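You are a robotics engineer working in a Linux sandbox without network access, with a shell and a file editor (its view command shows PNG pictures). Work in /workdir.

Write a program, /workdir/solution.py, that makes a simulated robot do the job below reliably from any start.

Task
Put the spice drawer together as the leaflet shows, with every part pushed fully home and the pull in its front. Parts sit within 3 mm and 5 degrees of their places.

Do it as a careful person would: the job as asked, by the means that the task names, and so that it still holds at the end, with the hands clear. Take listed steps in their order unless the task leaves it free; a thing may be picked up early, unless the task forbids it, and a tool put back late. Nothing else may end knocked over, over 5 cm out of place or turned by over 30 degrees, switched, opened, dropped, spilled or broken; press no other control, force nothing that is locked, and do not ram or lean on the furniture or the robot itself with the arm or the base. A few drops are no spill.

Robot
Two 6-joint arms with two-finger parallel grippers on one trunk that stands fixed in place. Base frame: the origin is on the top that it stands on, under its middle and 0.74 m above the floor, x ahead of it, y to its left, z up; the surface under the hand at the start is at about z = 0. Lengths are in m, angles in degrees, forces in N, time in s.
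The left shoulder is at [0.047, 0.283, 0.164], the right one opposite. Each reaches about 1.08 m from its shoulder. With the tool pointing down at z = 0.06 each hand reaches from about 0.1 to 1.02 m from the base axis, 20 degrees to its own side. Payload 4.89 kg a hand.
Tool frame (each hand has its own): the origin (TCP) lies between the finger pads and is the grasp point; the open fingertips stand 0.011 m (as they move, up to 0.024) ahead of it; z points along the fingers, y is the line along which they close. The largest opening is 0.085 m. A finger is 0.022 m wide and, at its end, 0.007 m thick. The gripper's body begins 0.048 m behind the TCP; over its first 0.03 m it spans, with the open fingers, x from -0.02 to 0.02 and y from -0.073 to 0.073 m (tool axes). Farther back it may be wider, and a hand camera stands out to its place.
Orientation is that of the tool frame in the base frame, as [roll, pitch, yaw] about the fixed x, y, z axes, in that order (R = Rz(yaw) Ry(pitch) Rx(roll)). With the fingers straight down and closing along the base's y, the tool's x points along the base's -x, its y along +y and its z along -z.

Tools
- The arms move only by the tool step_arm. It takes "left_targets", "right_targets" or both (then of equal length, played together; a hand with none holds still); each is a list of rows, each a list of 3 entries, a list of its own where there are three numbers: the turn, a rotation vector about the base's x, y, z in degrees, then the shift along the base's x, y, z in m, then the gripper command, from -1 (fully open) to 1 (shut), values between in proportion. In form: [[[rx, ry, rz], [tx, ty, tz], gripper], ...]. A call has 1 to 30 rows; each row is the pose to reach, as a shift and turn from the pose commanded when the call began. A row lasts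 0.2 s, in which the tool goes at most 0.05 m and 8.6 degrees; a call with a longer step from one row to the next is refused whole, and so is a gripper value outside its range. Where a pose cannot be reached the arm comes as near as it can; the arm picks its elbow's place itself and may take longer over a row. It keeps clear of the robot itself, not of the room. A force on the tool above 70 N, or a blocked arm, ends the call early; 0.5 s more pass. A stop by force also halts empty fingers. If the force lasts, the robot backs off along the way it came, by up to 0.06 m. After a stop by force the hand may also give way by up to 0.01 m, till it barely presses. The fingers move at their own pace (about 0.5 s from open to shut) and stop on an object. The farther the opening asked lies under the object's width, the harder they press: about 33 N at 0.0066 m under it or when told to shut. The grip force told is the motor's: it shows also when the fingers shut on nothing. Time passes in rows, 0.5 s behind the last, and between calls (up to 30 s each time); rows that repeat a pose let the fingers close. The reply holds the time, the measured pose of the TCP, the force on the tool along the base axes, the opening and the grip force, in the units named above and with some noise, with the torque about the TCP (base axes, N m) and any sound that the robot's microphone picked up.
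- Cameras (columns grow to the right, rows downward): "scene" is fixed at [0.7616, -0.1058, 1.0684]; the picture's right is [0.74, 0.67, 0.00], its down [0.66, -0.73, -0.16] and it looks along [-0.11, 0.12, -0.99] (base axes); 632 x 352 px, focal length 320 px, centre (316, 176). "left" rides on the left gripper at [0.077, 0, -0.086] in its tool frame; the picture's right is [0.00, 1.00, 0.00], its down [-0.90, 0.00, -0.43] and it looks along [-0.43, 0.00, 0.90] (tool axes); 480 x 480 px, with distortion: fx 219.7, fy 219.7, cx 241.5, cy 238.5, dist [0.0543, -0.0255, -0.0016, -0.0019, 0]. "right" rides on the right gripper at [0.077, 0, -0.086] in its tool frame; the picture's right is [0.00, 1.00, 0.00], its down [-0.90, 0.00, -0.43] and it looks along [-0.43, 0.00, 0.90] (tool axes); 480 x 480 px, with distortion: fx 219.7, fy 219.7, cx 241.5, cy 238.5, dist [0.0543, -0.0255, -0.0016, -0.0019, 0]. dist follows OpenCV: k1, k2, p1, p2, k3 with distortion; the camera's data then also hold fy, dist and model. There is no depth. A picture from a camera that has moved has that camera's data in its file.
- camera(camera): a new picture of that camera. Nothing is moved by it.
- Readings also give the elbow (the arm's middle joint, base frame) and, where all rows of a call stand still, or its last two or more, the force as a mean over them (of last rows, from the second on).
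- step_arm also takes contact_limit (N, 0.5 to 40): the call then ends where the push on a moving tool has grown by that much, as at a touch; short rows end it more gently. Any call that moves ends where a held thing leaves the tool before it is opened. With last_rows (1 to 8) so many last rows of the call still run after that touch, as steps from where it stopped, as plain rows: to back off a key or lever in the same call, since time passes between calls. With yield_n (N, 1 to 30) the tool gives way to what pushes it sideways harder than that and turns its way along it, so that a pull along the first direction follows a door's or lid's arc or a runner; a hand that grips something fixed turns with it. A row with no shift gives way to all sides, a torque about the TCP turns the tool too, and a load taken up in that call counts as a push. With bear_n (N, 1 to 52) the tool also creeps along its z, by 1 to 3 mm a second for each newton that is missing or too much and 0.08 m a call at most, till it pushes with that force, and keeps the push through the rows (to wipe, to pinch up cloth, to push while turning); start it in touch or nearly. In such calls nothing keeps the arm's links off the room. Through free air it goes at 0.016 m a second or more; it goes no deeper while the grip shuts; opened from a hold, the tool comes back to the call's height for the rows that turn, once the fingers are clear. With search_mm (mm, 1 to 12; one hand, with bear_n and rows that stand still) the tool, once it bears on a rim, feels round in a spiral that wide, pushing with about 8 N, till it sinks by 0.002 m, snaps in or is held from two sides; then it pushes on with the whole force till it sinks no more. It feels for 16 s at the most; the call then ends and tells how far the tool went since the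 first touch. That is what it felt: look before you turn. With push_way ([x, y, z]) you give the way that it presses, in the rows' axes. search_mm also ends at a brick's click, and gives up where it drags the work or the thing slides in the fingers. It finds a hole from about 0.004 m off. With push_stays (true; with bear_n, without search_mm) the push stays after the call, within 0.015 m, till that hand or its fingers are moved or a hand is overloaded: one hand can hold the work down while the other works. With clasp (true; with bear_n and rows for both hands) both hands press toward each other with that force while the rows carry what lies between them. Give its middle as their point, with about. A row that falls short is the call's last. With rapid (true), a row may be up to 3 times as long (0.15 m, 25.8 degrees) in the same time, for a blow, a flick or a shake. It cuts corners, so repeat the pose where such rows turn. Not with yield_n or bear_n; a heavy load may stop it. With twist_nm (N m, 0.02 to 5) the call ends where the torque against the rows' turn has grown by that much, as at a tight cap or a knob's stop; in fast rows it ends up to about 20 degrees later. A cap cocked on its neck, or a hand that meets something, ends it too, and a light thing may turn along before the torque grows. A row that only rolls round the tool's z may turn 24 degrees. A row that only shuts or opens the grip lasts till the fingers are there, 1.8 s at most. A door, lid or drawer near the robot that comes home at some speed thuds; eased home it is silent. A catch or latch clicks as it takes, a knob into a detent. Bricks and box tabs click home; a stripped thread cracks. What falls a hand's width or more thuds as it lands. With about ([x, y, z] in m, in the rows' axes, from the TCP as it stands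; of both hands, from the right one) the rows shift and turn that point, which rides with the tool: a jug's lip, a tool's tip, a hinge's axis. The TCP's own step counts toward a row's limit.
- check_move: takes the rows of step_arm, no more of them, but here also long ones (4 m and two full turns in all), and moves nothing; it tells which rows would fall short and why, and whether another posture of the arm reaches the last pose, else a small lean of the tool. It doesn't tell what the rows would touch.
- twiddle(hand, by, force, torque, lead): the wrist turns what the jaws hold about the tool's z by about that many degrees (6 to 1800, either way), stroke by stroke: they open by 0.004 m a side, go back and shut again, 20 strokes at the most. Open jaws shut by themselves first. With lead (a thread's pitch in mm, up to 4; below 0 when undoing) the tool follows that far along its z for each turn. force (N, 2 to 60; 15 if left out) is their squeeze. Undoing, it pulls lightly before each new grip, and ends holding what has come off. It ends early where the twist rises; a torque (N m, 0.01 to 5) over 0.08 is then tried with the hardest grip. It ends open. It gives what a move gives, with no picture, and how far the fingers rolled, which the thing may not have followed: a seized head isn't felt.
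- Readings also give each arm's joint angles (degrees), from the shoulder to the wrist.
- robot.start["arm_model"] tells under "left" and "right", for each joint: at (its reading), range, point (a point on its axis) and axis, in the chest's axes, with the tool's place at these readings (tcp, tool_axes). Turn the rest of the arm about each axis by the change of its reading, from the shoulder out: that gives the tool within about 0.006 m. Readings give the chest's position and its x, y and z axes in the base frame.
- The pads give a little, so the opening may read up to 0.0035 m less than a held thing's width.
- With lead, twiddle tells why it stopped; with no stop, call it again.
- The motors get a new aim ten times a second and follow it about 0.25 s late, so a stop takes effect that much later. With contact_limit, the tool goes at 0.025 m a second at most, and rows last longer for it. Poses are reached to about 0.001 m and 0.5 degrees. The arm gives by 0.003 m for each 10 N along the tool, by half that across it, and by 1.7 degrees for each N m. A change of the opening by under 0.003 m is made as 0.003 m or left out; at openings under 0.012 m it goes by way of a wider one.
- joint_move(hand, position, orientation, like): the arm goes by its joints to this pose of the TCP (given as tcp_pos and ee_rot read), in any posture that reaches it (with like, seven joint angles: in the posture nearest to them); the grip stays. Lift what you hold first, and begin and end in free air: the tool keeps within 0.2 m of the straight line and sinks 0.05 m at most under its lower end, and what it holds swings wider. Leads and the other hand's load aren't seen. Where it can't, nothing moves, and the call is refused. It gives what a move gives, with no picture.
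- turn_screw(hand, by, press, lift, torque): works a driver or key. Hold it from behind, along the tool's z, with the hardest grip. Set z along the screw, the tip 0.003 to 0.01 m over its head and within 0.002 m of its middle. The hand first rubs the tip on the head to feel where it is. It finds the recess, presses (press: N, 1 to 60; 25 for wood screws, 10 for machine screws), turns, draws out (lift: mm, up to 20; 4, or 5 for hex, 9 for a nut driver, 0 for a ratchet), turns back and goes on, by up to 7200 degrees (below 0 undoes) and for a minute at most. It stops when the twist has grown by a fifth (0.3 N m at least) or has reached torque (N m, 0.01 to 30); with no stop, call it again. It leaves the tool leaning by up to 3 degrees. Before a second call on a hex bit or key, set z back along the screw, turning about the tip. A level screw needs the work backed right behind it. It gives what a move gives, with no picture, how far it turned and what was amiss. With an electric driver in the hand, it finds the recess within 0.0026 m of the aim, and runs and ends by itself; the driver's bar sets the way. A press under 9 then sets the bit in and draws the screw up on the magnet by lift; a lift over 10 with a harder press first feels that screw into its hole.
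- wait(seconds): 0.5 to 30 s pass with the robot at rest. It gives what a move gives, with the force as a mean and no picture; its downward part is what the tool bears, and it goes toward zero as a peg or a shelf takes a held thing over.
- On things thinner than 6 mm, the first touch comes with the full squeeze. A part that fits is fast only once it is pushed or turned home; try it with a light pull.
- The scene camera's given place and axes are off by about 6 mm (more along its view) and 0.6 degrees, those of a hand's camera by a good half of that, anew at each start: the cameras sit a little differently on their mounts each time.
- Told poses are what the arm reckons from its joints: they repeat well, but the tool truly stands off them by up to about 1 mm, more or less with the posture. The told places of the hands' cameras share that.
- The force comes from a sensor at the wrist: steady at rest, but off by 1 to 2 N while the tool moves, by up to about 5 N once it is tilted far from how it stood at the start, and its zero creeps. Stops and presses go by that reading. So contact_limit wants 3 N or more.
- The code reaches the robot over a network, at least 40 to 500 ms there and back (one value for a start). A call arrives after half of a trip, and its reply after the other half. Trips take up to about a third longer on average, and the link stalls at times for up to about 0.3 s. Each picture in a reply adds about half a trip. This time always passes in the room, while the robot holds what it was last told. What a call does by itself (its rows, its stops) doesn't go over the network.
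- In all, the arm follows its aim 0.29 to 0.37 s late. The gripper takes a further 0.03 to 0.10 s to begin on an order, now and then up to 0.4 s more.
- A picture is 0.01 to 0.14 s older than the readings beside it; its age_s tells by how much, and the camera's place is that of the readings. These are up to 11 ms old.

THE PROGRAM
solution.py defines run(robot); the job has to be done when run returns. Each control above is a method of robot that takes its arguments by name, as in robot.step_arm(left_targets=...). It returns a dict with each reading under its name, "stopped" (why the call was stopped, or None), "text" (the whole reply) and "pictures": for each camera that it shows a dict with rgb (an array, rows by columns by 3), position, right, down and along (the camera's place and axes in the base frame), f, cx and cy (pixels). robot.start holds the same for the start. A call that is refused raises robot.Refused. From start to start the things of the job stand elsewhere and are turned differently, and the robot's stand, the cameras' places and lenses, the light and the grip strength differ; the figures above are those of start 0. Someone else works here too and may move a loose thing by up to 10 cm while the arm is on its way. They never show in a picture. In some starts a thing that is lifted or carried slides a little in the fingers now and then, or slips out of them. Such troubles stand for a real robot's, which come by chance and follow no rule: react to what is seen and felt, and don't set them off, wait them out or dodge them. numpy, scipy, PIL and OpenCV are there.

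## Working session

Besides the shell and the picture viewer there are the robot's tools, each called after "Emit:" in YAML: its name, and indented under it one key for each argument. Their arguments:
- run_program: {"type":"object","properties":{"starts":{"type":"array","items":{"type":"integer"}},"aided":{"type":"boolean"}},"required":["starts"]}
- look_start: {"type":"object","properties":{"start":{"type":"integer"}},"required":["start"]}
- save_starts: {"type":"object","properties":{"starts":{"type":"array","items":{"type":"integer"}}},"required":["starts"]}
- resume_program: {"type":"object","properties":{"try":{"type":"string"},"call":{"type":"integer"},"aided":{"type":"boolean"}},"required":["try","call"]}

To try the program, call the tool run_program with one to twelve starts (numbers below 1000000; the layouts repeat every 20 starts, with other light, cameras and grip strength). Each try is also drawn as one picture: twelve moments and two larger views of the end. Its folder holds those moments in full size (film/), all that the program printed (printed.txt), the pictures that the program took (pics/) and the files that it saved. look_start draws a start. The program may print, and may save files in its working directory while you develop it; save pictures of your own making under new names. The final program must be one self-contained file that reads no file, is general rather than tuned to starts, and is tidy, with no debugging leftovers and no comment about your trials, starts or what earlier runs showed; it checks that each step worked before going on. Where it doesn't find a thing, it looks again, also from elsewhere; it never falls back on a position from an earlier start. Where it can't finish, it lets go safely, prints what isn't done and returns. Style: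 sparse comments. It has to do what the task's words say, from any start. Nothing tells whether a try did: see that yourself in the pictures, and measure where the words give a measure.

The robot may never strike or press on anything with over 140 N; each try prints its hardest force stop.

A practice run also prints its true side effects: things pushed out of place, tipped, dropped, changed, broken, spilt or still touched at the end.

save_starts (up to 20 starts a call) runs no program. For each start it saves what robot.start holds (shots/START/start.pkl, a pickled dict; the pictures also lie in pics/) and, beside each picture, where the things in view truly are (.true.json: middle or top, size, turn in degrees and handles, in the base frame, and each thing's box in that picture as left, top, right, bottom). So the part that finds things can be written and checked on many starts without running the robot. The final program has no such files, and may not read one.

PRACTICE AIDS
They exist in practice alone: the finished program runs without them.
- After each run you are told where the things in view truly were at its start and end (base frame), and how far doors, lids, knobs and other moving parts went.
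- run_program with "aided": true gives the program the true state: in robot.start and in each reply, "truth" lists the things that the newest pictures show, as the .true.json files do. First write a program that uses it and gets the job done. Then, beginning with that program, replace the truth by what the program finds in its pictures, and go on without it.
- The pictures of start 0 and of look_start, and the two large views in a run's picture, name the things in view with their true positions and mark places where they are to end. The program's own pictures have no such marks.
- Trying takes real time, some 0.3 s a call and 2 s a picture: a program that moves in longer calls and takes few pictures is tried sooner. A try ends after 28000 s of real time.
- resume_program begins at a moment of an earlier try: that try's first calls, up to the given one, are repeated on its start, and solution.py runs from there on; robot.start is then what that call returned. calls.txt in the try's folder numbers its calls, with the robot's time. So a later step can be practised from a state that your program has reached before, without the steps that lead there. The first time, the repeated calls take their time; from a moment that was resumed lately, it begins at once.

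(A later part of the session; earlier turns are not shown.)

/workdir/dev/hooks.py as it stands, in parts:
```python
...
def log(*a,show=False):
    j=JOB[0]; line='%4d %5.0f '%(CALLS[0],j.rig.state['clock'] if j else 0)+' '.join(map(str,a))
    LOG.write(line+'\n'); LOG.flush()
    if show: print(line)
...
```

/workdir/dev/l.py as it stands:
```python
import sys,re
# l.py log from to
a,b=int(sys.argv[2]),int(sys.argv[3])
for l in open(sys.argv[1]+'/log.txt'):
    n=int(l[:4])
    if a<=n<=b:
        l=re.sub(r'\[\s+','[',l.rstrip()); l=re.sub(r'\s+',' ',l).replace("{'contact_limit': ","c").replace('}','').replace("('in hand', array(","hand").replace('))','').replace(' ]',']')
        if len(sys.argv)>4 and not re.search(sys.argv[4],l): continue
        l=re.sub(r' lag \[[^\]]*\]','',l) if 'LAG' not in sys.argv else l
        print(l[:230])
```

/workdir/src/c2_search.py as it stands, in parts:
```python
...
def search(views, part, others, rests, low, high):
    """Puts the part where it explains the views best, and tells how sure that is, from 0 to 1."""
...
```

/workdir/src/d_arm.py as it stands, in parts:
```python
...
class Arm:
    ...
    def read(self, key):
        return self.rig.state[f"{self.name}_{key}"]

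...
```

```bash
cd /workdir; cat > dev/sum.py <<'E'
import re,sys
for r in sys.argv[1:]:
    out=[]
    for l in open('runs/'+r+'/log.txt').read().split('\n'):
        if 'INSTALL' in l: out.append('\n'+l[:4]+' '+l.split('INSTALL')[1][:8]+':')
        if 'stopped' in l: out.append('STOP'+l[:4].strip())
        if 'TROUBLE' in l: out.append('!'+l[:4].strip()+l.split('TROUBLE')[1]+'!')
        if 'TRUE' in l and 'leaflet' in l: out.append('LEAFLET'+l[:4].strip())
        m=re.search(r'(right|left) side \[(.*)\]',l)
        if m and 'search' not in l:
            v=m.group(2).split()
            if abs(float(v[0]))<9: out.append(('(' if m.group(1)=='right' else '')+'%.1f'%(float(v[5])*(-1 if m.group(1)=='right' else 1))+(')' if m.group(1)=='left' else ''))
    print('==',r,' '.join(out))
E
python3 dev/sum.py 032_start52 032_start46; grep -h -E "leaflet" runs/032_start52/log.txt runs/032_start46/log.txt | cut -c1-150; python3 dev/l.py runs/032_start52 280 300 . | grep -v -E "slat \[|divider \[" | cut -c1-220
```

```text
== 032_start52 
  23  right s: (-0.0 
  44  left si: (-0.0 (-0.4 -0.0) 
  65  first s: (-0.3 -0.3) (-0.5 -0.0) (-0.6 1.2) STOP91 (-0.4 0.9) 
  94  second : (-0.2 0.4) (-0.4 0.7) (0.1 0.5) STOP121 (0.2 0.6) STOP128 (0.1 0.3) 
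 131  third s: (0.3 -0.1) (0.1 0.2) (0.5 -0.1) STOP159 (0.3 0.1) 
 162  back: (0.2 0.2) (0.1 0.3) 
 185  long di: (0.2 0.2) (0.2 0.2) 
 206  short d: (0.2 0.3) STOP221 (0.3 0.3) (1.6 1.1) 
 234  pull: LEAFLET245 (1.7 1.0) (1.6 1.0) STOP253 (1.6 0.4) (1.6 0.6) (1.6 0.6) (0.4 1.2) (0.4 1.2) (1.5 0.2) (1.7 0.3) (0.5 1.4) !298 the drawer is not as it was!
== 032_start46 
  22  right s: (0.6 
  43  left si: (0.5 (0.2 0.7) 
  64  first s: (0.3 0.5) (0.2 0.6) STOP81 (2.2 -1.8) (3.3 -2.6) (2.1 -1.3) STOP95 (2.1 -1.1) STOP104 (0.2 0.1) 
 107  second : (0.1 0.1) (-0.1 0.2) (1.0 -0.6) STOP134 (1.0 -0.6) STOP140 (1.2 -0.7) (0.6 -0.1) 
 150  third s: (-0.1 0.2) (-0.0 0.1) (0.0 0.1) (-0.0 0.1) (-0.3 0.4) (-0.2 0.4) (-0.3 0.4) (-0.2 0.4) (-1.0 1.2) (-1.1 1.3) (-1.1 1.3) (-1.1 1.3) (0.7 0.0) !208 the drawer is not as it was! STOP213 
 215  third s: (1.2 -0.5) (1.7 -1.0) (1.7 -0.9) (1.7 -0.9) (0.6 0.2) (0.6 0.2) (0.6 0.2) (0.6 0.2) (-1.8 2.3) (-1.9 2.4) (-1.9 2.4) (-1.8 2.4) STOP270 (-2.5 3.0) (-2.5 3.1) !276 the third slat does not go into the grooves! 
 285  third s: (-2.2 2.9) (-0.7 0.3) (-1.1 0.4) (-1.0 0.4) (-0.6 1.3) STOP319 (-0.9 1.6) 
 322  back: (-0.7 1.5) STOP340 (-0.7 1.5) STOP345 (-0.8 1.6) STOP350 (-0.7 1.6) STOP355 (-0.7 1.6) STOP360 (-0.8 1.6) !364 the back does not go in! 
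 372  back: (-0.7 1.5) STOP386 (-0.7 1.6) STOP391 (-0.7 1.6) STOP396 (-0.7 1.7) STOP401 (-0.8 1.7) STOP406 (-0.8 1.7) !410 the back does not go in! 
 418  back: (-0.8 1.7) (0.1 0.3) (0.1 0.3) STOP443 (0.1 0.5) STOP448 (0.1 0.6) STOP453 (0.0 0.8) STOP458 (-0.1 0.8) STOP463 (-0.1 0.9) !467 the back does not go in! STOP473 
 475  long di: (-0.0 0.8) (-0.1 0.8) (0.0 0.8) (0.1 0.8) !511 the long divider is not home!
  23    58 board [498.64  44.55  -0.08   0.02   0.01  -0.04] leaflet [178.78 108.64   0.     0.     0.     5.2 ] [array([-0.06, -2.75, -5.23, -0.03,  
 245   495 TRUE spice drawer leaflet [199. 114. 133.] yaw 91.0 tilt 0
  22    58 board [428.63  -3.32  -0.04  -0.06  -0.    45.22] leaflet [ 203.2  -244.22    0.      0.      0.     34.11] [array([-2.82,  2.11,  3.08, -0
 280 556 look 48 front 0.90/228 | right side 0.93/445 | left side 0.90/321 | first slat 0.00/0 | second slat 0.00/0 | third slat 0.61/17 | back 0.81/225 | long divider 0.86/148 | short divider 0.78/74 | pull 0.77/49
 280 556 front [66.17 0.17 9.07 0. -0.04 0.18]
 280 556 right side [0.15 -0.5 0.02 -0.02 0.02 -0.4]
 280 556 left side [-0.02 -0.13 -0.01 -0.05 -0.02 1.16]
 280 556 back [1.19 0.14 0.02 0.15 -0.01 -0.52]
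 280 556 pull [-0.42 -1.11 -0. 0. 0. -0.67]
 281 561 r 8 c6 at [428.1 -12. 71.1] F [0. 0.4 -0.5] M [-0.04 0. 0.] w 30.0
 282 562 r 1 at [428.1 -12. 71.1] F [0.2 0.8 -0.6] M [-0.07 0.02 0.03] w 9.9
 283 563 r 1 at [428.1 -12. 71.1] F [0.1 0.4 -0.5] M [-0.05 0. 0.] w 25.8
 284 564 r 3 at [427.6 -12.1 131.8] F [-0.1 -0.1 -0.7] M [0.02 -0.02 -0.02] w 25.8
 285 568 l 13 at [503.8 148.5 183.9] F [0.2 0.9 0.4] M [-0.09 0.03 -0.03] w 0.0
 287 568 look 49 front 0.94/320 | right side 0.98/505 | left side 0.86/477 | first slat 0.98/28 | second slat 0.98/28 | third slat 0.59/18 | back 0.92/235 | long divider 0.87/312 | short divider 0.81/215 | pull 0.31/22
 287 568 front [66.34 0.48 9.1 -0.07 -0.01 -0.12]
 287 568 right side [-0.18 -0.02 0. -0.03 -0. -1.48]
 287 568 left side [0.47 0.18 -0.04 -0.11 -0.07 0.2]
 287 568 back [0.94 0.42 0.04 -0.09 0. -0.06]
 287 568 pull [-0.32 -0.91 0. -0. -0. -0.63]
 288 573 r 13 at [519.7 -220. 480.1] F [0. 0.3 -0.4] M [-0.03 -0.01 -0.02] w 25.8
 289 576 l 9 at [428. 103.5 111.] F [-0.8 0.1 0.5] M [-0.01 -0.12 0.01] w 30.0
 291 576 look 50 front 0.88/200 | right side 0.88/547 | left side 0.88/468 | first slat 0.00/0 | second slat 0.63/10 | third slat 0.55/23 | back 0.78/266 | long divider 0.92/161 | short divider 0.95/67 | pull 0.93/51
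 291 576 front [66.36 0.17 9.05 0.01 -0.04 -0.16]
 291 576 right side [0.02 -0.38 0.01 -0.06 -0.01 -1.66]
 291 576 left side [0.4 0.51 -0.03 -0.06 -0.04 0.3]
 291 576 back [0.95 0.81 0.01 0.06 0.02 0.07]
 291 576 pull [-0.08 -0.49 0.01 0. 0. -0.53]
 292 580 l 8 c6 at [428. 103.2 71.1] F [-0.4 0.1 0.9] M [-0.02 -0.05 0.01] w 30.0
 293 582 l 1 at [427.9 103.3 71.1] F [-0.9 0.2 1.4] M [-0.01 -0.07 -0.01] w 9.9
 294 583 l 1 at [427.9 103.3 71.] F [-0.8 0. 0.9] M [-0.01 -0.11 0.01] w 25.8
 295 584 l 3 at [427.9 103.2 130.8] F [-0.7 -0.2 0.3] M [0.03 -0.09 -0.01] w 25.8
 296 588 r 15 at [580.1 -30. 139.1] F [1.7 0.1 0.] M [0.01 0.22 0.13] w 0.0
 298 588 look 51 front 0.91/352 | right side 0.87/446 | left side 0.91/424 | first slat 0.00/0 | second slat 0.08/12 | third slat 0.59/40 | back 0.81/170 | long divider 0.24/302 | short divider 0.91/151 | pull 0.97/52
 298 588 front [66.52 0.55 9.07 -0.03 0. 0.11]
 298 588 right side [-0.09 -0.1 0.04 0.01 0.01 -0.52]
 298 588 left side [-0.02 0.07 -0.03 -0.12 -0.02 1.4]
 298 588 back [0.86 1.02 -0. 0.01 0.01 -0.35]
 298 588 pull [0.01 -0.66 -0. 0. 0. -0.6]
 298 588 TROUBLE the drawer is not as it was
 298 588 SAVED s298
```

View /workdir/runs/032_start52/film.png

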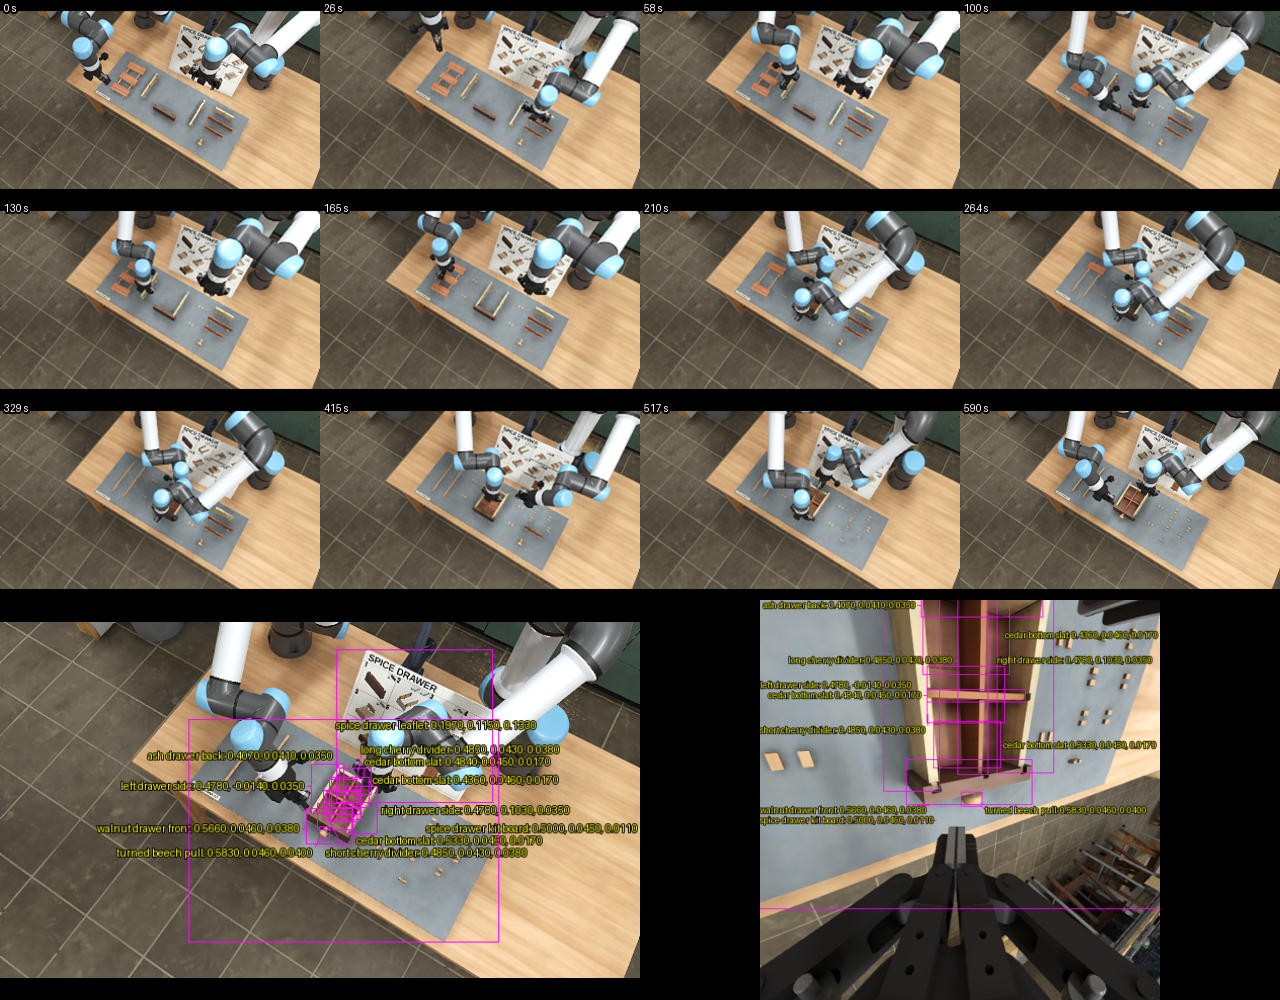

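```bash
cd /workdir; wc -l src/*.py dev/*.py; cat dev/mk.sh; cat src/a_geom.py src/b_kit.py
```

```text
   132 src/a_geom.py
    48 src/b_kit.py
   217 src/c1_vision.py
   160 src/c2_search.py
   206 src/d_arm.py
   142 src/e_scene.py
   285 src/f_job.py
    30 dev/dbg.py
   102 dev/dims.py
    11 dev/e1.py
    43 dev/e2.py
    47 dev/e3.py
    19 dev/e4.py
   160 dev/e5.py
    17 dev/e6.py
     9 dev/e7.py
     5 dev/e8.py
     8 dev/e9.py
    67 dev/hooks.py
    10 dev/l.py
    42 dev/lib.py
    15 dev/mont.py
     7 dev/o1.py
    15 dev/off.py
    37 dev/ortho.py
    11 dev/raw.py
    13 dev/sum.py
    13 dev/survey_only.py
     7 dev/t_board.py
    23 dev/t_cal.py
    27 dev/t_cal2.py
     8 dev/t_choice.py
    24 dev/t_flip.py
    13 dev/t_flip2.py
    18 dev/t_held.py
    12 dev/t_lay.py
     7 dev/t_leaf.py
    11 dev/t_leaf2.py
    12 dev/t_leaf3.py
    11 dev/t_leaf4.py
    13 dev/t_leaf5.py
    17 dev/t_look.py
    17 dev/t_mouth.py
    15 dev/t_pads.py
     6 dev/t_post.py
    20 dev/t_res.py
     7 dev/t_s2.py
    15 dev/t_s3.py
    19 dev/t_sidey.py
    15 dev/t_slat.py
    36 dev/t_strain.py
    12 dev/t_strain2.py
    21 dev/t_survey.py
  2257 total
#!/bin/bash
# mk.sh [experiment] [resume state]
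cd /workdir; cat src/*.py dev/dbg.py dev/hooks.py dev/${1:-e6}.py > solution.py
if [ -n "$2" ]; then echo "RESUME='/workdir/$2'" >> solution.py; else echo "RESUME=None" >> solution.py; fi
python3 -m py_compile solution.py
"""Assembles the spice drawer kit with two arms. Lengths are in mm, angles in degrees, forces in N."""
from functools import cached_property
from itertools import product

import cv2
import numpy as np
from scipy.spatial import ConvexHull, cKDTree
from scipy.spatial.transform import Rotation


# ---------------------------------------------------------------- poses

def pose(shift=(0, 0, 0), turn=(0, 0, 0)):
    """A pose from a shift and a rotation vector, or a stack of poses from arrays of them."""
    R = Rotation.from_rotvec(np.radians(turn)).as_matrix()
    T = np.tile(np.eye(4), R.shape[:-2] + (1, 1))
    T[..., :3, :3], T[..., :3, 3] = R, shift
    return T


def at(x=0.0, y=0.0, z=0.0, yaw=0.0):
    return pose((x, y, z), (0, 0, yaw))


def inv(T):
    out = np.eye(4)
    out[:3, :3] = T[:3, :3].T
    out[:3, 3] = -T[:3, :3].T @ T[:3, 3]
    return out


def apply(T, points):
    shift = T[:3, 3] if T.ndim == 2 else T[:, None, :3, 3]
    return np.asarray(points, float) @ np.swapaxes(T[..., :3, :3], -1, -2) + shift


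def turn_of(T):
    return Rotation.from_matrix(T[:3, :3]).as_rotvec(degrees=True)


def yaw_of(T):
    return np.degrees(np.arctan2(T[1, 0], T[0, 0]))


def wrap(angle):
    return (angle + 180) % 360 - 180


def norm(v):
    return np.linalg.norm(v, axis=-1)


# ---------------------------------------------------------------- shapes

def box(x, y, z):
    return np.array([(a, b, c) for a in x for b in y for c in z], float)


def upright(outline, z):
    return np.array([(a, b, c) for a, b in outline for c in z], float)


def lathe(profile, sides=24):
    angles = np.arange(sides) * 2 * np.pi / sides
    return np.array([(x, r * np.cos(a), r * np.sin(a)) for x, r in profile for a in angles])


def hull_planes(points):
    hull = ConvexHull(points)
    _, first, face = np.unique(np.round(hull.equations, 4) + 0.0, axis=0, return_index=True, return_inverse=True)
    return hull, hull.equations[first], face.ravel()


class Shape:
    """A union of convex solids, with points sampled along its outer edges."""

    def __init__(self, solids, spacing=2.0):
        self.solids = solids
        self.corners = np.vstack(solids)
        self.low, self.high = self.corners.min(0), self.corners.max(0)
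        self.middle = (self.low + self.high) / 2
        hulls = [hull_planes(s) for s in solids]
        self.planes = [h[1] for h in hulls]
        points, ways, faces = [], [], []
        for k, (hull, planes, face) in enumerate(hulls):
            for i, triangle in enumerate(hull.simplices):
                for corner, j in enumerate(hull.neighbors[i]):
                    if face[i] >= face[j]:
                        continue
                    a, b = solids[k][np.delete(triangle, corner)]
                    n = max(1, round(norm(b - a) / spacing))
                    t = (np.arange(n) + 0.5) / n
                    p = a + t[:, None] * (b - a)
                    free = np.ones(n, bool)
                    for m, other in enumerate(self.planes):
                        if m != k:
                            free &= (p @ other[:, :3].T + other[:, 3]).max(1) > 0.02
                    points += list(p[free])
                    ways += [(b - a) / norm(b - a)] * free.sum()
                    faces += [(planes[face[i], :3], planes[face[j], :3])] * free.sum()
        self.points, self.ways, self.faces = np.array(points), np.array(ways), np.array(faces)
        self.sharp = (self.faces[:, 0] * self.faces[:, 1]).sum(1) < 0.5

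    def holds(self, points, depth=0.0):
        return np.any([(points @ planes[:, :3].T + planes[:, 3]).max(1) < -depth for planes in self.planes], axis=0)

    def resting(self, turn):
        """The pose, turned so, that rests on z = 0 with its middle over the origin."""
        T = pose(turn=turn)
        T[:3, 3] = -np.r_[apply(T, self.middle)[:2], apply(T, self.corners)[:, 2].min()]
        return T

    def outline(self, T):
        """Edge samples that bound the shape at this pose as seen from above, their directions, and their height."""
        up = self.faces @ T[2, :3] > 0.05
        i = np.nonzero((up[:, 0] != up[:, 1]) & ~self.hides(1e5 * T[2, :3], self.points))[0]
        points = apply(T, self.points[i])
        height = np.median(points[:, 2])
        level = np.abs(points[:, 2] - height) < 6
        return points[level], self.ways[i[level]] @ T[:3, :3].T, height

    def hides(self, eye, points, margin=0.0):
        """Which of the points are hidden from the eye; both are in the shape's frame."""
        hidden = np.zeros(len(points), bool)
        for planes in self.planes:
            start = points @ planes[:, :3].T + planes[:, 3] + 0.03 - margin
            rate = (eye - points) @ planes[:, :3].T
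            t = -start / np.where(np.abs(rate) < 1e-9, 1e-9, rate)
            enter = np.where(rate < 0, t, 0).max(1)
            leave = np.where(rate > -1e-9, t, 1).min(1)
            hidden |= (enter < leave) & (leave < 1)
        return hidden


# ---------------------------------------------------------------- the kit

# Parts stand on z = 0 of their own frames, a side with its dovetail at the origin.
# The drawer's frame is that of its front, with x pointing out of the drawer.
BOARD_TOP, RAIL_TOP = 9.0, 18.0
SIDE_Y, SIDE_END, BACK_DADO, CROSS_DADO = 57.25, -170.0, -155.0, -77.0
SLAT_WIDTH, SLAT_Z, FLOOR_Z, HOLE_Z = 48.3, 5.2, 11.0, 32.2


def front_solids():
    solids = [box((-0.7, 9), (-70, 70), (0, 58)), box((-5.1, -0.7), (-3.4, 3.4), (0, 58)),
              box((-9, -5.1), (-3.4, 3.4), (0, 10.5))]
    for s in (1, -1):
        inner = [(-9, s * (SIDE_Y - 3.4)), (-0.7, s * (SIDE_Y - 5.05))]
        outer = [(-9, s * (SIDE_Y + 3.4)), (-0.7, s * (SIDE_Y + 5.05))]
        solids += [upright(inner + [(-9, s * 3.4), (-0.7, s * 3.4)], (0, 58)),
                   upright(outer + [(-9, s * 70), (-0.7, s * 70)], (0, 58)), upright(inner + outer, (0, 5))]
    return solids


def side_solids(s):
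    solids = [box((SIDE_END, -4.4), (0, 5), (0, 52)), upright([(-4.4, -3), (-4.4, 3), (4, 4.6), (4, -4.6)], (5.4, 52))]
    rear = [((SIDE_END, BACK_DADO - 5.4), -5), ((BACK_DADO - 5.4, BACK_DADO + 5.4), -1)]
    upper = [((BACK_DADO + 5.4, CROSS_DADO - 3.4), -5), ((CROSS_DADO - 3.4, CROSS_DADO + 3.4), -2), ((CROSS_DADO + 3.4, -4.4), -5)]
    solids += [box(x, (y, 0), (11.6, 52)) for x, y in rear + upper]
    solids += [box(x, (y, 0), (0, 5)) for x, y in rear + [((BACK_DADO + 5.4, -4.4), -5)]]
    return [p * (1, s, 1) for p in solids]


def notched_solids(half_thick, half_length, height, middle_x, middle_z):
    x = (-half_thick, half_thick)
    return [box(x, (-half_length, -3.45), (0, height)), box(x, (3.45, half_length), (0, height)),
            box(middle_x, (-3.45, 3.45), middle_z)]


BOARD = Shape([box((-170, 170), (-430, 430), (0, BOARD_TOP))], spacing=5.0)
LEAFLET = Shape([np.array([(x, y, z) for x, z in ((96, 2), (-44, 264), (-45, 263)) for y in (-210, 210)], float)], spacing=8.0)
EASEL = np.array([(96 - 141 * z / 264, y, z) for y, z in product(np.linspace(-210, 210, 43), np.linspace(0, 264, 31))])
FRONT = Shape(front_solids())
SIDES = {s: Shape(side_solids(s)) for s in (1, -1)}
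BACK = Shape(notched_solids(4.9, 55.7, 51.6, (-4.9, 1), (0, 51.6)))
LONG = Shape(notched_solids(2.9, 76, 35.7, (-2.9, 2.9), (0, 18)))
SHORT = Shape(notched_solids(2.9, 54.6, 35.7, (-2.9, 2.9), (18, 35.7)))
SLAT = Shape([np.vstack([box((-24.1, 24.1), (-56.3, 56.3), (1, 4.9)), box((-22.7, 22.7), (-56.3, 56.3), (0.1, 5.8))])])
PULL = Shape([lathe([(-19, 4.2), (-18, 5), (-7, 5)]), lathe([(-7, 8.5), (-5, 8.5), (-1, 5.6)]), lathe([(-1, 5.6), (3, 6.6)]),
              lathe([(3, 6.6), (6.8, 13), (15.2, 13), (19, 9.3)])], spacing=1.0)
```

```bash
cd /workdir; cat src/c1_vision.py src/c2_search.py
```

```text
# ---------------------------------------------------------------- pictures and pose fitting

class Link:
    """A pose that a fit may adjust; it is drawn toward its anchor, or without one toward where it was."""

    def __init__(self, T, anchor=None):
        self.T, self.anchor = np.array(T, float), anchor


def chain_pose(chain):
    T = np.eye(4)
    for link in chain:
        T = T @ link.T
    return T


class Part(Link):
    """T is the pose on its parent: the base (None), an arm that holds it, or the drawer's front."""

    def __init__(self, name, shape, thickness=0.0, home=np.eye(4)):
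        super().__init__(np.eye(4))
        self.name, self.shape, self.thickness, self.home = name, shape, thickness, home
        self.parent = self.grasp = self.source = None
        self.known = False

    def chain(self, view=None):
        if self.parent is None:
            return [self]
        if isinstance(self.parent, Part):
            return self.parent.chain(view) + [self]
        return [view.tools[self.parent] if view else Link(self.parent.error @ self.parent.pose), self]

    def pose(self, view=None):
        return chain_pose(self.chain(view))

    @property
    def middle(self):
        return apply(self.pose(), self.shape.middle)

    def attach(self, parent):
        T = self.pose()
        self.parent = parent
        self.T = inv(chain_pose(self.chain()[:-1])) @ T

    def play(self, deviations):
        """Six standard deviations along the parent's axes, restated along the part's own."""
        return np.sqrt(np.reshape(deviations, (2, 3)) ** 2 @ self.T[:3, :3] ** 2).ravel()


def camera_pose(picture):
    T = np.eye(4)
    T[:3, :3] = Rotation.from_matrix(np.array([picture[k] for k in ("right", "down", "along")]).T).as_matrix()
    T[:3, 3] = 1000 * np.asarray(picture["position"])
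    return T


def hand_shape(width):
    """The room that a gripper and its wrist take, in the tool frame."""
    w, tip = width / 2, fingertip(width)
    solids = [box((-40, 40), (-45, 45), (-260, -70)), box((-20, 20), (-46, 46), (-70, -50)), box((40, 100), (-24, 24), (-135, -92))]
    for s in (1, -1):
        solids += [box((-11.5, 11.5), (s * (w - 0.3), s * (w + 8)), (tip - 39, tip + 0.5)),
                   box((-9, 9), (s * w, s * (w + 13.5)), (tip - 39, tip - 9)),
                   np.vstack([box((-20, 20), (s * (w + 2), s * (w + 27)), (tip - 60, tip - 44)),
                              box((-14, 14), (s * (w + 2), s * (w + 15)), (tip - 36,)),
                              box((-20, 20), (s * 8, s * (62 + 0.28 * w)), (-85, -60))])]
    return Shape(solids, spacing=15)


def pads_shape(width):
    tip = fingertip(width)
    return Shape([box((-11, 11), (s * width / 2, s * (width / 2 + 7)), (tip - 37.5, tip)) for s in (1, -1)], spacing=1.0)


def fingertip(width):
    """How far the fingertips stand ahead of the TCP."""
    return np.sqrt(57.15 ** 2 - (width / 2 - 5.3) ** 2) - 33.4


class View:
    """A picture with the poses of the camera and of both hands."""

    def __init__(self, picture, arm, tools, hands):
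        self.picture, self.rgb = picture, np.asarray(picture["rgb"])
        self.ycc = cv2.GaussianBlur(cv2.cvtColor(self.rgb.astype(np.float32), cv2.COLOR_RGB2YCrCb), (0, 0), 0.6)
        self.size = np.array(self.rgb.shape[1::-1])
        self.focal = np.array([picture["f"], picture.get("fy", picture["f"])])
        self.centre = np.array([picture["cx"], picture["cy"]])
        self.dist = picture.get("dist", np.zeros(5))
        self.arm, self.tools, self.hands = arm, tools, hands
        self.chain = [tools[arm], arm.mount] if arm else [Link(camera_pose(picture))]

    def pose(self):
        return chain_pose(self.chain)

    def pixels(self, q):
        """Pixels of points given in the camera's frame; far outside the picture for points that it can't see."""
        depth = np.maximum(q[..., 2], 1e-3)
        x, y = np.clip(q[..., 0] / depth, -1.5, 1.5), np.clip(q[..., 1] / depth, -1.5, 1.5)
        k1, k2, p1, p2, k3 = self.dist
        r = np.minimum(x * x + y * y, 2.6)
        f = 1 + r * (k1 + r * (k2 + r * k3))
        uv = np.stack([x * f + 2 * p1 * x * y + p2 * (r + 2 * x * x), y * f + p1 * (r + 2 * y * y) + 2 * p2 * x * y], -1)
        return np.where(q[..., 2:] > 5, uv * self.focal + self.centre, -1000)

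    def inside(self, uv, border=4):
        return ((uv > border) & (uv < self.size - 1 - border)).all(-1)

    def clear(self, points, parts):
        """Which of the points (base frame) neither a part nor a hand hides."""
        eye = self.pose()[:3, 3]
        left = np.arange(len(points))
        blocks = [(self.hands[a], self.tools[a].T, 0.7) for a in self.hands] + [(p.shape, p.pose(self), 0) for p in parts]
        for shape, T, margin in blocks:
            local = inv(T)
            e, p = apply(local, eye), apply(local, points[left])
            way = p - e
            t = np.clip(way @ (shape.middle - e) / (way * way).sum(1), 0, 1)
            near = np.nonzero(norm(e + t[:, None] * way - shape.middle) < norm(shape.high - shape.middle) + 1)[0]
            left = np.delete(left, near[shape.hides(e, p[near], margin)])
        clear = np.zeros(len(points), bool)
        clear[left] = True
        return clear

    def edges(self, wanted, parts):
        """Per wanted part, the edge samples that should show here: pixels, normals, and which lie well apart from other edges."""
        camera = self.pose()
        found = []
        for part in wanted:
            shape, T = part.shape, part.pose(self)
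            facing = np.einsum("nkd,nd->nk", shape.faces, apply(inv(T), camera[:3, 3]) - shape.points) > 0
            uv = self.pixels(apply(inv(camera) @ T, shape.points))
            i = np.nonzero(self.inside(uv) & ((facing[:, 0] != facing[:, 1]) | (facing[:, 0] & shape.sharp)))[0]
            i = i[self.clear(apply(T, shape.points[i]), parts)]
            along = self.pixels(apply(inv(camera) @ T, shape.points[i] + 0.1 * shape.ways[i])) - uv[i]
            found.append((part, i, uv[i], along[:, ::-1] * (-1, 1) / np.maximum(norm(along), 1e-9)[:, None]))
        uv, normal = (np.vstack([f[k] for f in found]) for k in (2, 3))
        a, b = cKDTree(uv).query_pairs(4.5, output_type="ndarray").T
        alike = (normal[a] * normal[b]).sum(1)
        gap = np.abs(((uv[a] - uv[b]) * (normal[a] + np.sign(alike)[:, None] * normal[b])).sum(1)) / 2
        beside = (gap > 0.4) & (gap < 3) & (np.abs(alike) > 0.9)
        alone = ~np.isin(np.arange(len(uv)), np.r_[a[beside], b[beside]])
        alone = np.split(alone, np.cumsum([len(f[1]) for f in found])[:-1])
        return [(*f, a) for f, a in zip(found, alone) if len(a) > 2]

    @cached_property
    def edge_distances(self):
        """For twelve directions, how far each pixel is from an edge that runs that way."""
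        dx, dy = (cv2.Sobel(self.ycc, cv2.CV_32F, *d) for d in ((1, 0), (0, 1)))
        edge = cv2.Canny(dx.astype(np.int16), dy.astype(np.int16), 18, 36, L2gradient=True) > 0
        way = np.degrees(np.arctan2(2 * (dx * dy).sum(2), (dx * dx - dy * dy).sum(2))) + 180
        return np.array([cv2.distanceTransform((~edge | (np.abs(wrap(way - 30 * k)) > 32)).astype(np.uint8), cv2.DIST_L2, 3)
                         for k in range(12)])

    def edge_gap(self, q, further):
        """Pixels from each point (camera frame) to the nearest edge that runs toward the further point."""
        uv = self.pixels(q)
        way = self.pixels(further) - uv
        k = np.round(np.degrees(np.arctan2(way[..., 1], way[..., 0])) / 15).astype(int) % 12
        u, v = np.moveaxis(np.clip(np.round(uv).astype(int), 0, self.size - 1), -1, 0)
        return np.where(self.inside(uv), self.edge_distances[k, v, u], 9)

    def offsets(self, uv, normal, reach):
        """Signed distance in pixels to the likeliest edge along each normal, and that edge's strength."""
        s = np.arange(-reach - 1, reach + 1.01, 0.25)
        profile = 0
        for k in (-1, 0, 1):
            m = ((uv + k * normal[:, ::-1] * (1, -1))[:, None] + s[:, None] * normal[:, None]).astype(np.float32)
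            profile = profile + cv2.remap(self.ycc, m[..., 0], m[..., 1], cv2.INTER_CUBIC, borderMode=cv2.BORDER_REPLICATE) / 3
        slope, s = norm(profile[:, 4:] - profile[:, :-4]), s[2:-2]
        mid = slope[:, 1:-1]
        score = ((mid >= slope[:, :-2]) & (mid > slope[:, 2:])) * np.minimum(mid, 20 + 0.2 * mid) * np.exp(-0.5 * (s[1:-1] / reach) ** 2)
        best, rows = score.argmax(1) + 1, np.arange(len(uv))
        a, b, c = (slope[rows, best + k] for k in (-1, 0, 1))
        seen = score.max(1) > 2.5
        return np.where(seen, s[best] + 0.125 * (a - c) / np.minimum(a - 2 * b + c, -1e-6), reach), b * seen


def fit(views, wanted, parts, free, reaches=(4, 2.5, 1.5, 1.5)):
    """Moves the free links (link: its six standard deviations) until the wanted parts' edges lie on those in the views.

    Returns for each wanted part the share of its edges that are met, the few cross edges counting for more,
    and how many samples could be seen."""
    links = list(free)
    before = [link.T if link.anchor is None else link.anchor for link in links]
    stiffness = 1 / np.concatenate([free[link] for link in links]).astype(float) ** 2
    for reach in reaches:
        moved = [inv(T) @ link.T for T, link in zip(before, links)]
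        H = np.diag(stiffness)
        g = -stiffness * np.concatenate([np.r_[T[:3, 3], turn_of(T)] for T in moved])
        tally = {part: np.zeros((2, 3)) for part in wanted}
        for view in views:
            camera = view.pose()
            for part, i, uv, normal, alone in view.edges(wanted, parts):
                error, strength = view.offsets(uv, normal, reach)
                axis = np.abs(part.shape.ways[i]).argmax(1)
                tally[part] += np.bincount(axis, alone & (np.abs(error) < 0.8) & (strength > 5), 3), np.bincount(axis, alone, 3)
                weight = np.minimum(strength / 15, 1) ** 2 / (1 + (4 * error / reach) ** 2) ** 2 / (0.4 * reach) ** 2
                weight[~alone] *= 0.25
                world = apply(part.pose(view), part.shape.points[i])
                q = apply(inv(camera), world)
                slope = np.stack([((view.pixels(q + 0.01 * d) - uv) * normal).sum(1) for d in np.eye(3)], 1) / 0.01
                slope = slope @ camera[:3, :3].T
                J = np.zeros((len(i), len(g)))
                for chain, sign in ((part.chain(view), 1), (view.chain, -1)):
                    for n, link in enumerate(chain):
                        if link in free:
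                            frame = chain_pose(chain[:n + 1])
                            local, k = slope @ frame[:3, :3], 6 * links.index(link)
                            J[:, k:k + 6] += sign * np.c_[local, np.radians(np.cross(apply(inv(frame), world), local))]
                H += J.T @ (J * weight[:, None])
                g += J.T @ (weight * error)
        for link, step in zip(links, np.linalg.solve(H, g).reshape(-1, 6)):
            link.T = link.T @ pose(step[:3], step[3:])
    return {part: ((met / np.sqrt(count + 1)).sum() / max(np.sqrt(count).sum(), 1), count.sum()) for part, (met, count) in tally.items()}


# ---------------------------------------------------------------- searching

RESTING = (1.5, 1.5, 0.2, 0.1, 0.1, 1.5)
STEADY = (0.5, 0.5, 0.5, 0.06, 0.06, 0.06)
HELD = (0.4, 0.4, 0.4, 0.3, 0.3, 0.3)
SLID = (1.5, 0.4, 1.5, 0.3, 1.5, 0.3)


def grid(counts):
    return np.array(list(product(*(range(-n, n + 1) for n in counts))), float)


def scan(views, wanted, parts, link, span, step, frame=np.eye(4), blur=3.0):
    """Tries a grid of moves of the link about a frame on it, leaves it where the edges agree best and returns that score."""
    samples, of_camera = [], link in views[0].chain
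    for view in views:
        points, ways, to_camera = [], [], np.eye(4)
        for part, i, *_ in view.edges(wanted, parts):
            if not of_camera:
                chain = part.chain(view)
                to_camera = inv(view.pose()) @ chain_pose(chain[:chain.index(link) + 1]) @ frame
            T = inv(view.pose() @ to_camera) @ part.pose(view)
            points.append(apply(T, part.shape.points[i]))
            ways.append(part.shape.ways[i] @ T[:3, :3].T)
        if points:
            every = 1 + sum(map(len, points)) // 140
            samples.append((view, to_camera, np.vstack(points)[::every], np.vstack(ways)[::every], every))
    if not samples:
        return 0.0
    step = np.repeat(step, 3)
    moves, around = grid(np.round(span / step).astype(int)) * step, grid(np.sign(span).astype(int))
    for blur in (blur, 0.6 * blur, 0.35 * blur):
        score = 0
        for view, to_camera, points, ways, every in samples:
            T = to_camera @ pose(moves[:, :3], moves[:, 3:])
            score = score + every * np.exp(-0.5 * (view.edge_gap(apply(T, points), apply(T, points + ways)) / blur) ** 2).sum(1)
        best, step = moves[np.argsort(-score)[:12]], step * 0.4
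        moves = (best[:, None] + around * step).reshape(-1, 6)
    move = frame @ pose(best[0, :3], best[0, 3:]) @ inv(frame)
    link.T = link.T @ (inv(move) if of_camera else move)
    return score.max() / sum(every * len(points) for _, _, points, _, every in samples)


def edge_field(views, parts, low, high, z, scale):
    """Edges of all views laid onto a level plane, as doubled directions; those that truly lie in the plane add up."""
    x, y = np.meshgrid(np.arange(low[0], high[0], scale), np.arange(low[1], high[1], scale))
    points = np.dstack([x, y, np.full(x.shape, z)])
    field, total = 0, 1e-6
    for view in views:
        q = apply(inv(view.pose()), points)
        uv = view.pixels(q).astype(np.float32)
        coarse = points[2::4, 2::4] - (0, 0, 2)
        clear = view.clear(coarse.reshape(-1, 3), parts).reshape(coarse.shape[:2]).astype(np.float32)
        weight = view.inside(uv) * cv2.resize(clear, x.shape[::-1]) / np.maximum(norm(q), 250) ** 2
        flat = cv2.GaussianBlur(cv2.remap(view.ycc, uv[..., 0], uv[..., 1], cv2.INTER_LINEAR), (0, 0), 0.5)
        dx, dy = (cv2.Sobel(flat, cv2.CV_32F, *d, scale=0.125) for d in ((1, 0), (0, 1)))
        tensor = np.dstack([(dx * dx - dy * dy).sum(2), 2 * (dx * dy).sum(2)])
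        field = field + tensor * (weight / ((dx * dx + dy * dy).sum(2) + 40))[..., None]
        total = total + weight
    return (field / total[..., None]).astype(np.float32)


def candidates(views, parts, shape, rest, low, high, scale=2.0, count=4):
    """The likeliest places, but for a half turn, of a shape that rests as given with its middle between two corners."""
    points, ways, height = shape.outline(rest)
    radius = int(norm(points[:, :2]).max() / scale) + 2
    low, high = low - radius * scale, high + radius * scale
    field = edge_field(views, parts, low, high, height, scale)
    doubled = 2 * np.arctan2(ways[:, 0], -ways[:, 1])
    yaws = np.arange(0, 180, np.clip(130 / radius, 1.5, 10))
    scores = []
    for yaw in yaws:
        template = np.zeros((2 * radius + 1, 2 * radius + 1, 2), np.float32)
        u, v = np.round(apply(at(yaw=yaw), points)[:, :2] / scale + radius).astype(int).T
        np.add.at(template, (v, u), np.c_[np.cos(doubled + np.radians(2 * yaw)), np.sin(doubled + np.radians(2 * yaw))] / len(points))
        scores.append(cv2.matchTemplate(field, template, cv2.TM_CCORR))
    score, best = np.max(scores, 0), np.argmax(scores, 0)
    found = []
    for _ in range(count):
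        v, u = np.unravel_index(score.argmax(), score.shape)
        found.append(at(*(low + scale * (radius + np.array([u, v]))), 0, yaws[best[v, u]]))
        score[max(v - 5, 0):v + 6, max(u - 5, 0):u + 6] = -1
    return found


def level_frame(part):
    return inv(part.pose()) @ at(*part.middle, yaw_of(part.pose()))


def overlaps(part, others):
    points = apply(part.pose(), part.shape.points)
    return any(other.shape.holds(apply(inv(other.pose()), points), -1).mean() > 0.15 for other in others)


def best_views(views, point, count=4):
    seeing = [v for v in views if v.inside(v.pixels(apply(inv(v.pose()), point)), 20) and v.clear(point[None], [])[0]]
    return sorted(seeing, key=lambda v: norm(v.pose()[:3, 3] - point))[:count]


def trial(views, part, parts, play, reaches=(4, 3, 2, 1.5)):
    """Fits the part alone and tells how well it then explains the views, from 0 to 1."""
    tools = {link: link.T for view in views for link in view.tools.values()}
    share, count = fit(views, [part], parts, {part: part.play(play), **dict.fromkeys(tools, STEADY)}, reaches)[part]
    for link in tools:
        link.T = tools[link]
    return share * count / (count + 20)


def track(views, part, parts, span, plays, frame, middle=np.eye(4)):
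    """Fits the part where it is expected and where a scan about a frame on it leads; the latter has to be clearly better."""
    expected = part.T
    scan(views, [part], parts, part, (0, 1, 0, 0, 0, 0), (2.5, 2.5), frame)
    near = trial(views, part, parts, plays[0], (2.5, 1.5, 1.5)), part.T
    part.T = expected @ frame @ middle @ inv(frame)
    scan(views, [part], parts, part, span, (2.5, 2.5), frame)
    wide = trial(views, part, parts, plays[1], (2.5, 1.5, 1.5)), part.T
    track.info = (near[0], wide[0], p6(inv(expected) @ part.T))
    part.T = wide[1] if wide[0] > near[0] + 0.07 else near[1]


def face_the_dado(views, part, parts):
    """Turns the standing back round if the notch in its top edge shows on the other side."""
    spots = apply(part.pose(), [(x, y, BACK.high[2] + 0.2) for x in (3, -3) for y in (0, -8, 8)])
    contrast = np.zeros(2)
    for view in views:
        uv = view.pixels(apply(inv(view.pose()), spots))
        if view.inside(uv).all() and view.clear(spots, parts).all():
            colours = np.array([cv2.getRectSubPix(view.ycc, (1, 1), tuple(p))[0, 0] for p in uv]).reshape(2, 3, 3)
            contrast += norm(colours[:, 0] - colours[:, 1:].mean(1))
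    face_the_dado.contrast = contrast
    if contrast[1] > contrast[0]:
        part.T = part.T @ at(yaw=180)


def search(views, part, others, rests, low, high):
    """Puts the part where it explains the views best, and tells how sure that is, from 0 to 1."""
    tries, results = [], [(0.0, part.T)]
    for rest in rests:
        for place, half in product(candidates(views, others, part.shape, rest, low, high), (0, 180)):
            part.T = place @ at(yaw=half) @ rest
            near = best_views(views, part.middle)
            if near and not overlaps(part, others):
                tries.append((scan(near, [part], others + [part], part, (3, 3, 0, 0, 0, 2), (3, 2), inv(rest)), part.T, near))
    for _, part.T, near in sorted(tries, key=lambda t: -t[0])[:6]:
        results.append((trial(near, part, others + [part], RESTING), part.T))
    search.results = results
    sure, part.T = max(results, key=lambda r: r[0])
    if part.shape is BACK and part.T[2, 2] > 0.9:
        face_the_dado(best_views(views, part.middle), part, others)
    return sure


def paper_only(picture):
    """The picture with all that is bright and colourless in white, print included, and the rest in black."""
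    rgb = np.asarray(picture["rgb"], np.float32)
    paper = (rgb.min(2) > 0.62 * np.percentile(rgb, 99)) & (rgb.min(2) > 0.8 * rgb.max(2))
    mask = cv2.morphologyEx(paper.astype(np.uint8), cv2.MORPH_CLOSE, np.ones((7, 7)))
    return dict(picture, rgb=np.dstack([200 * cv2.morphologyEx(mask, cv2.MORPH_OPEN, np.ones((5, 5)))] * 3))
```

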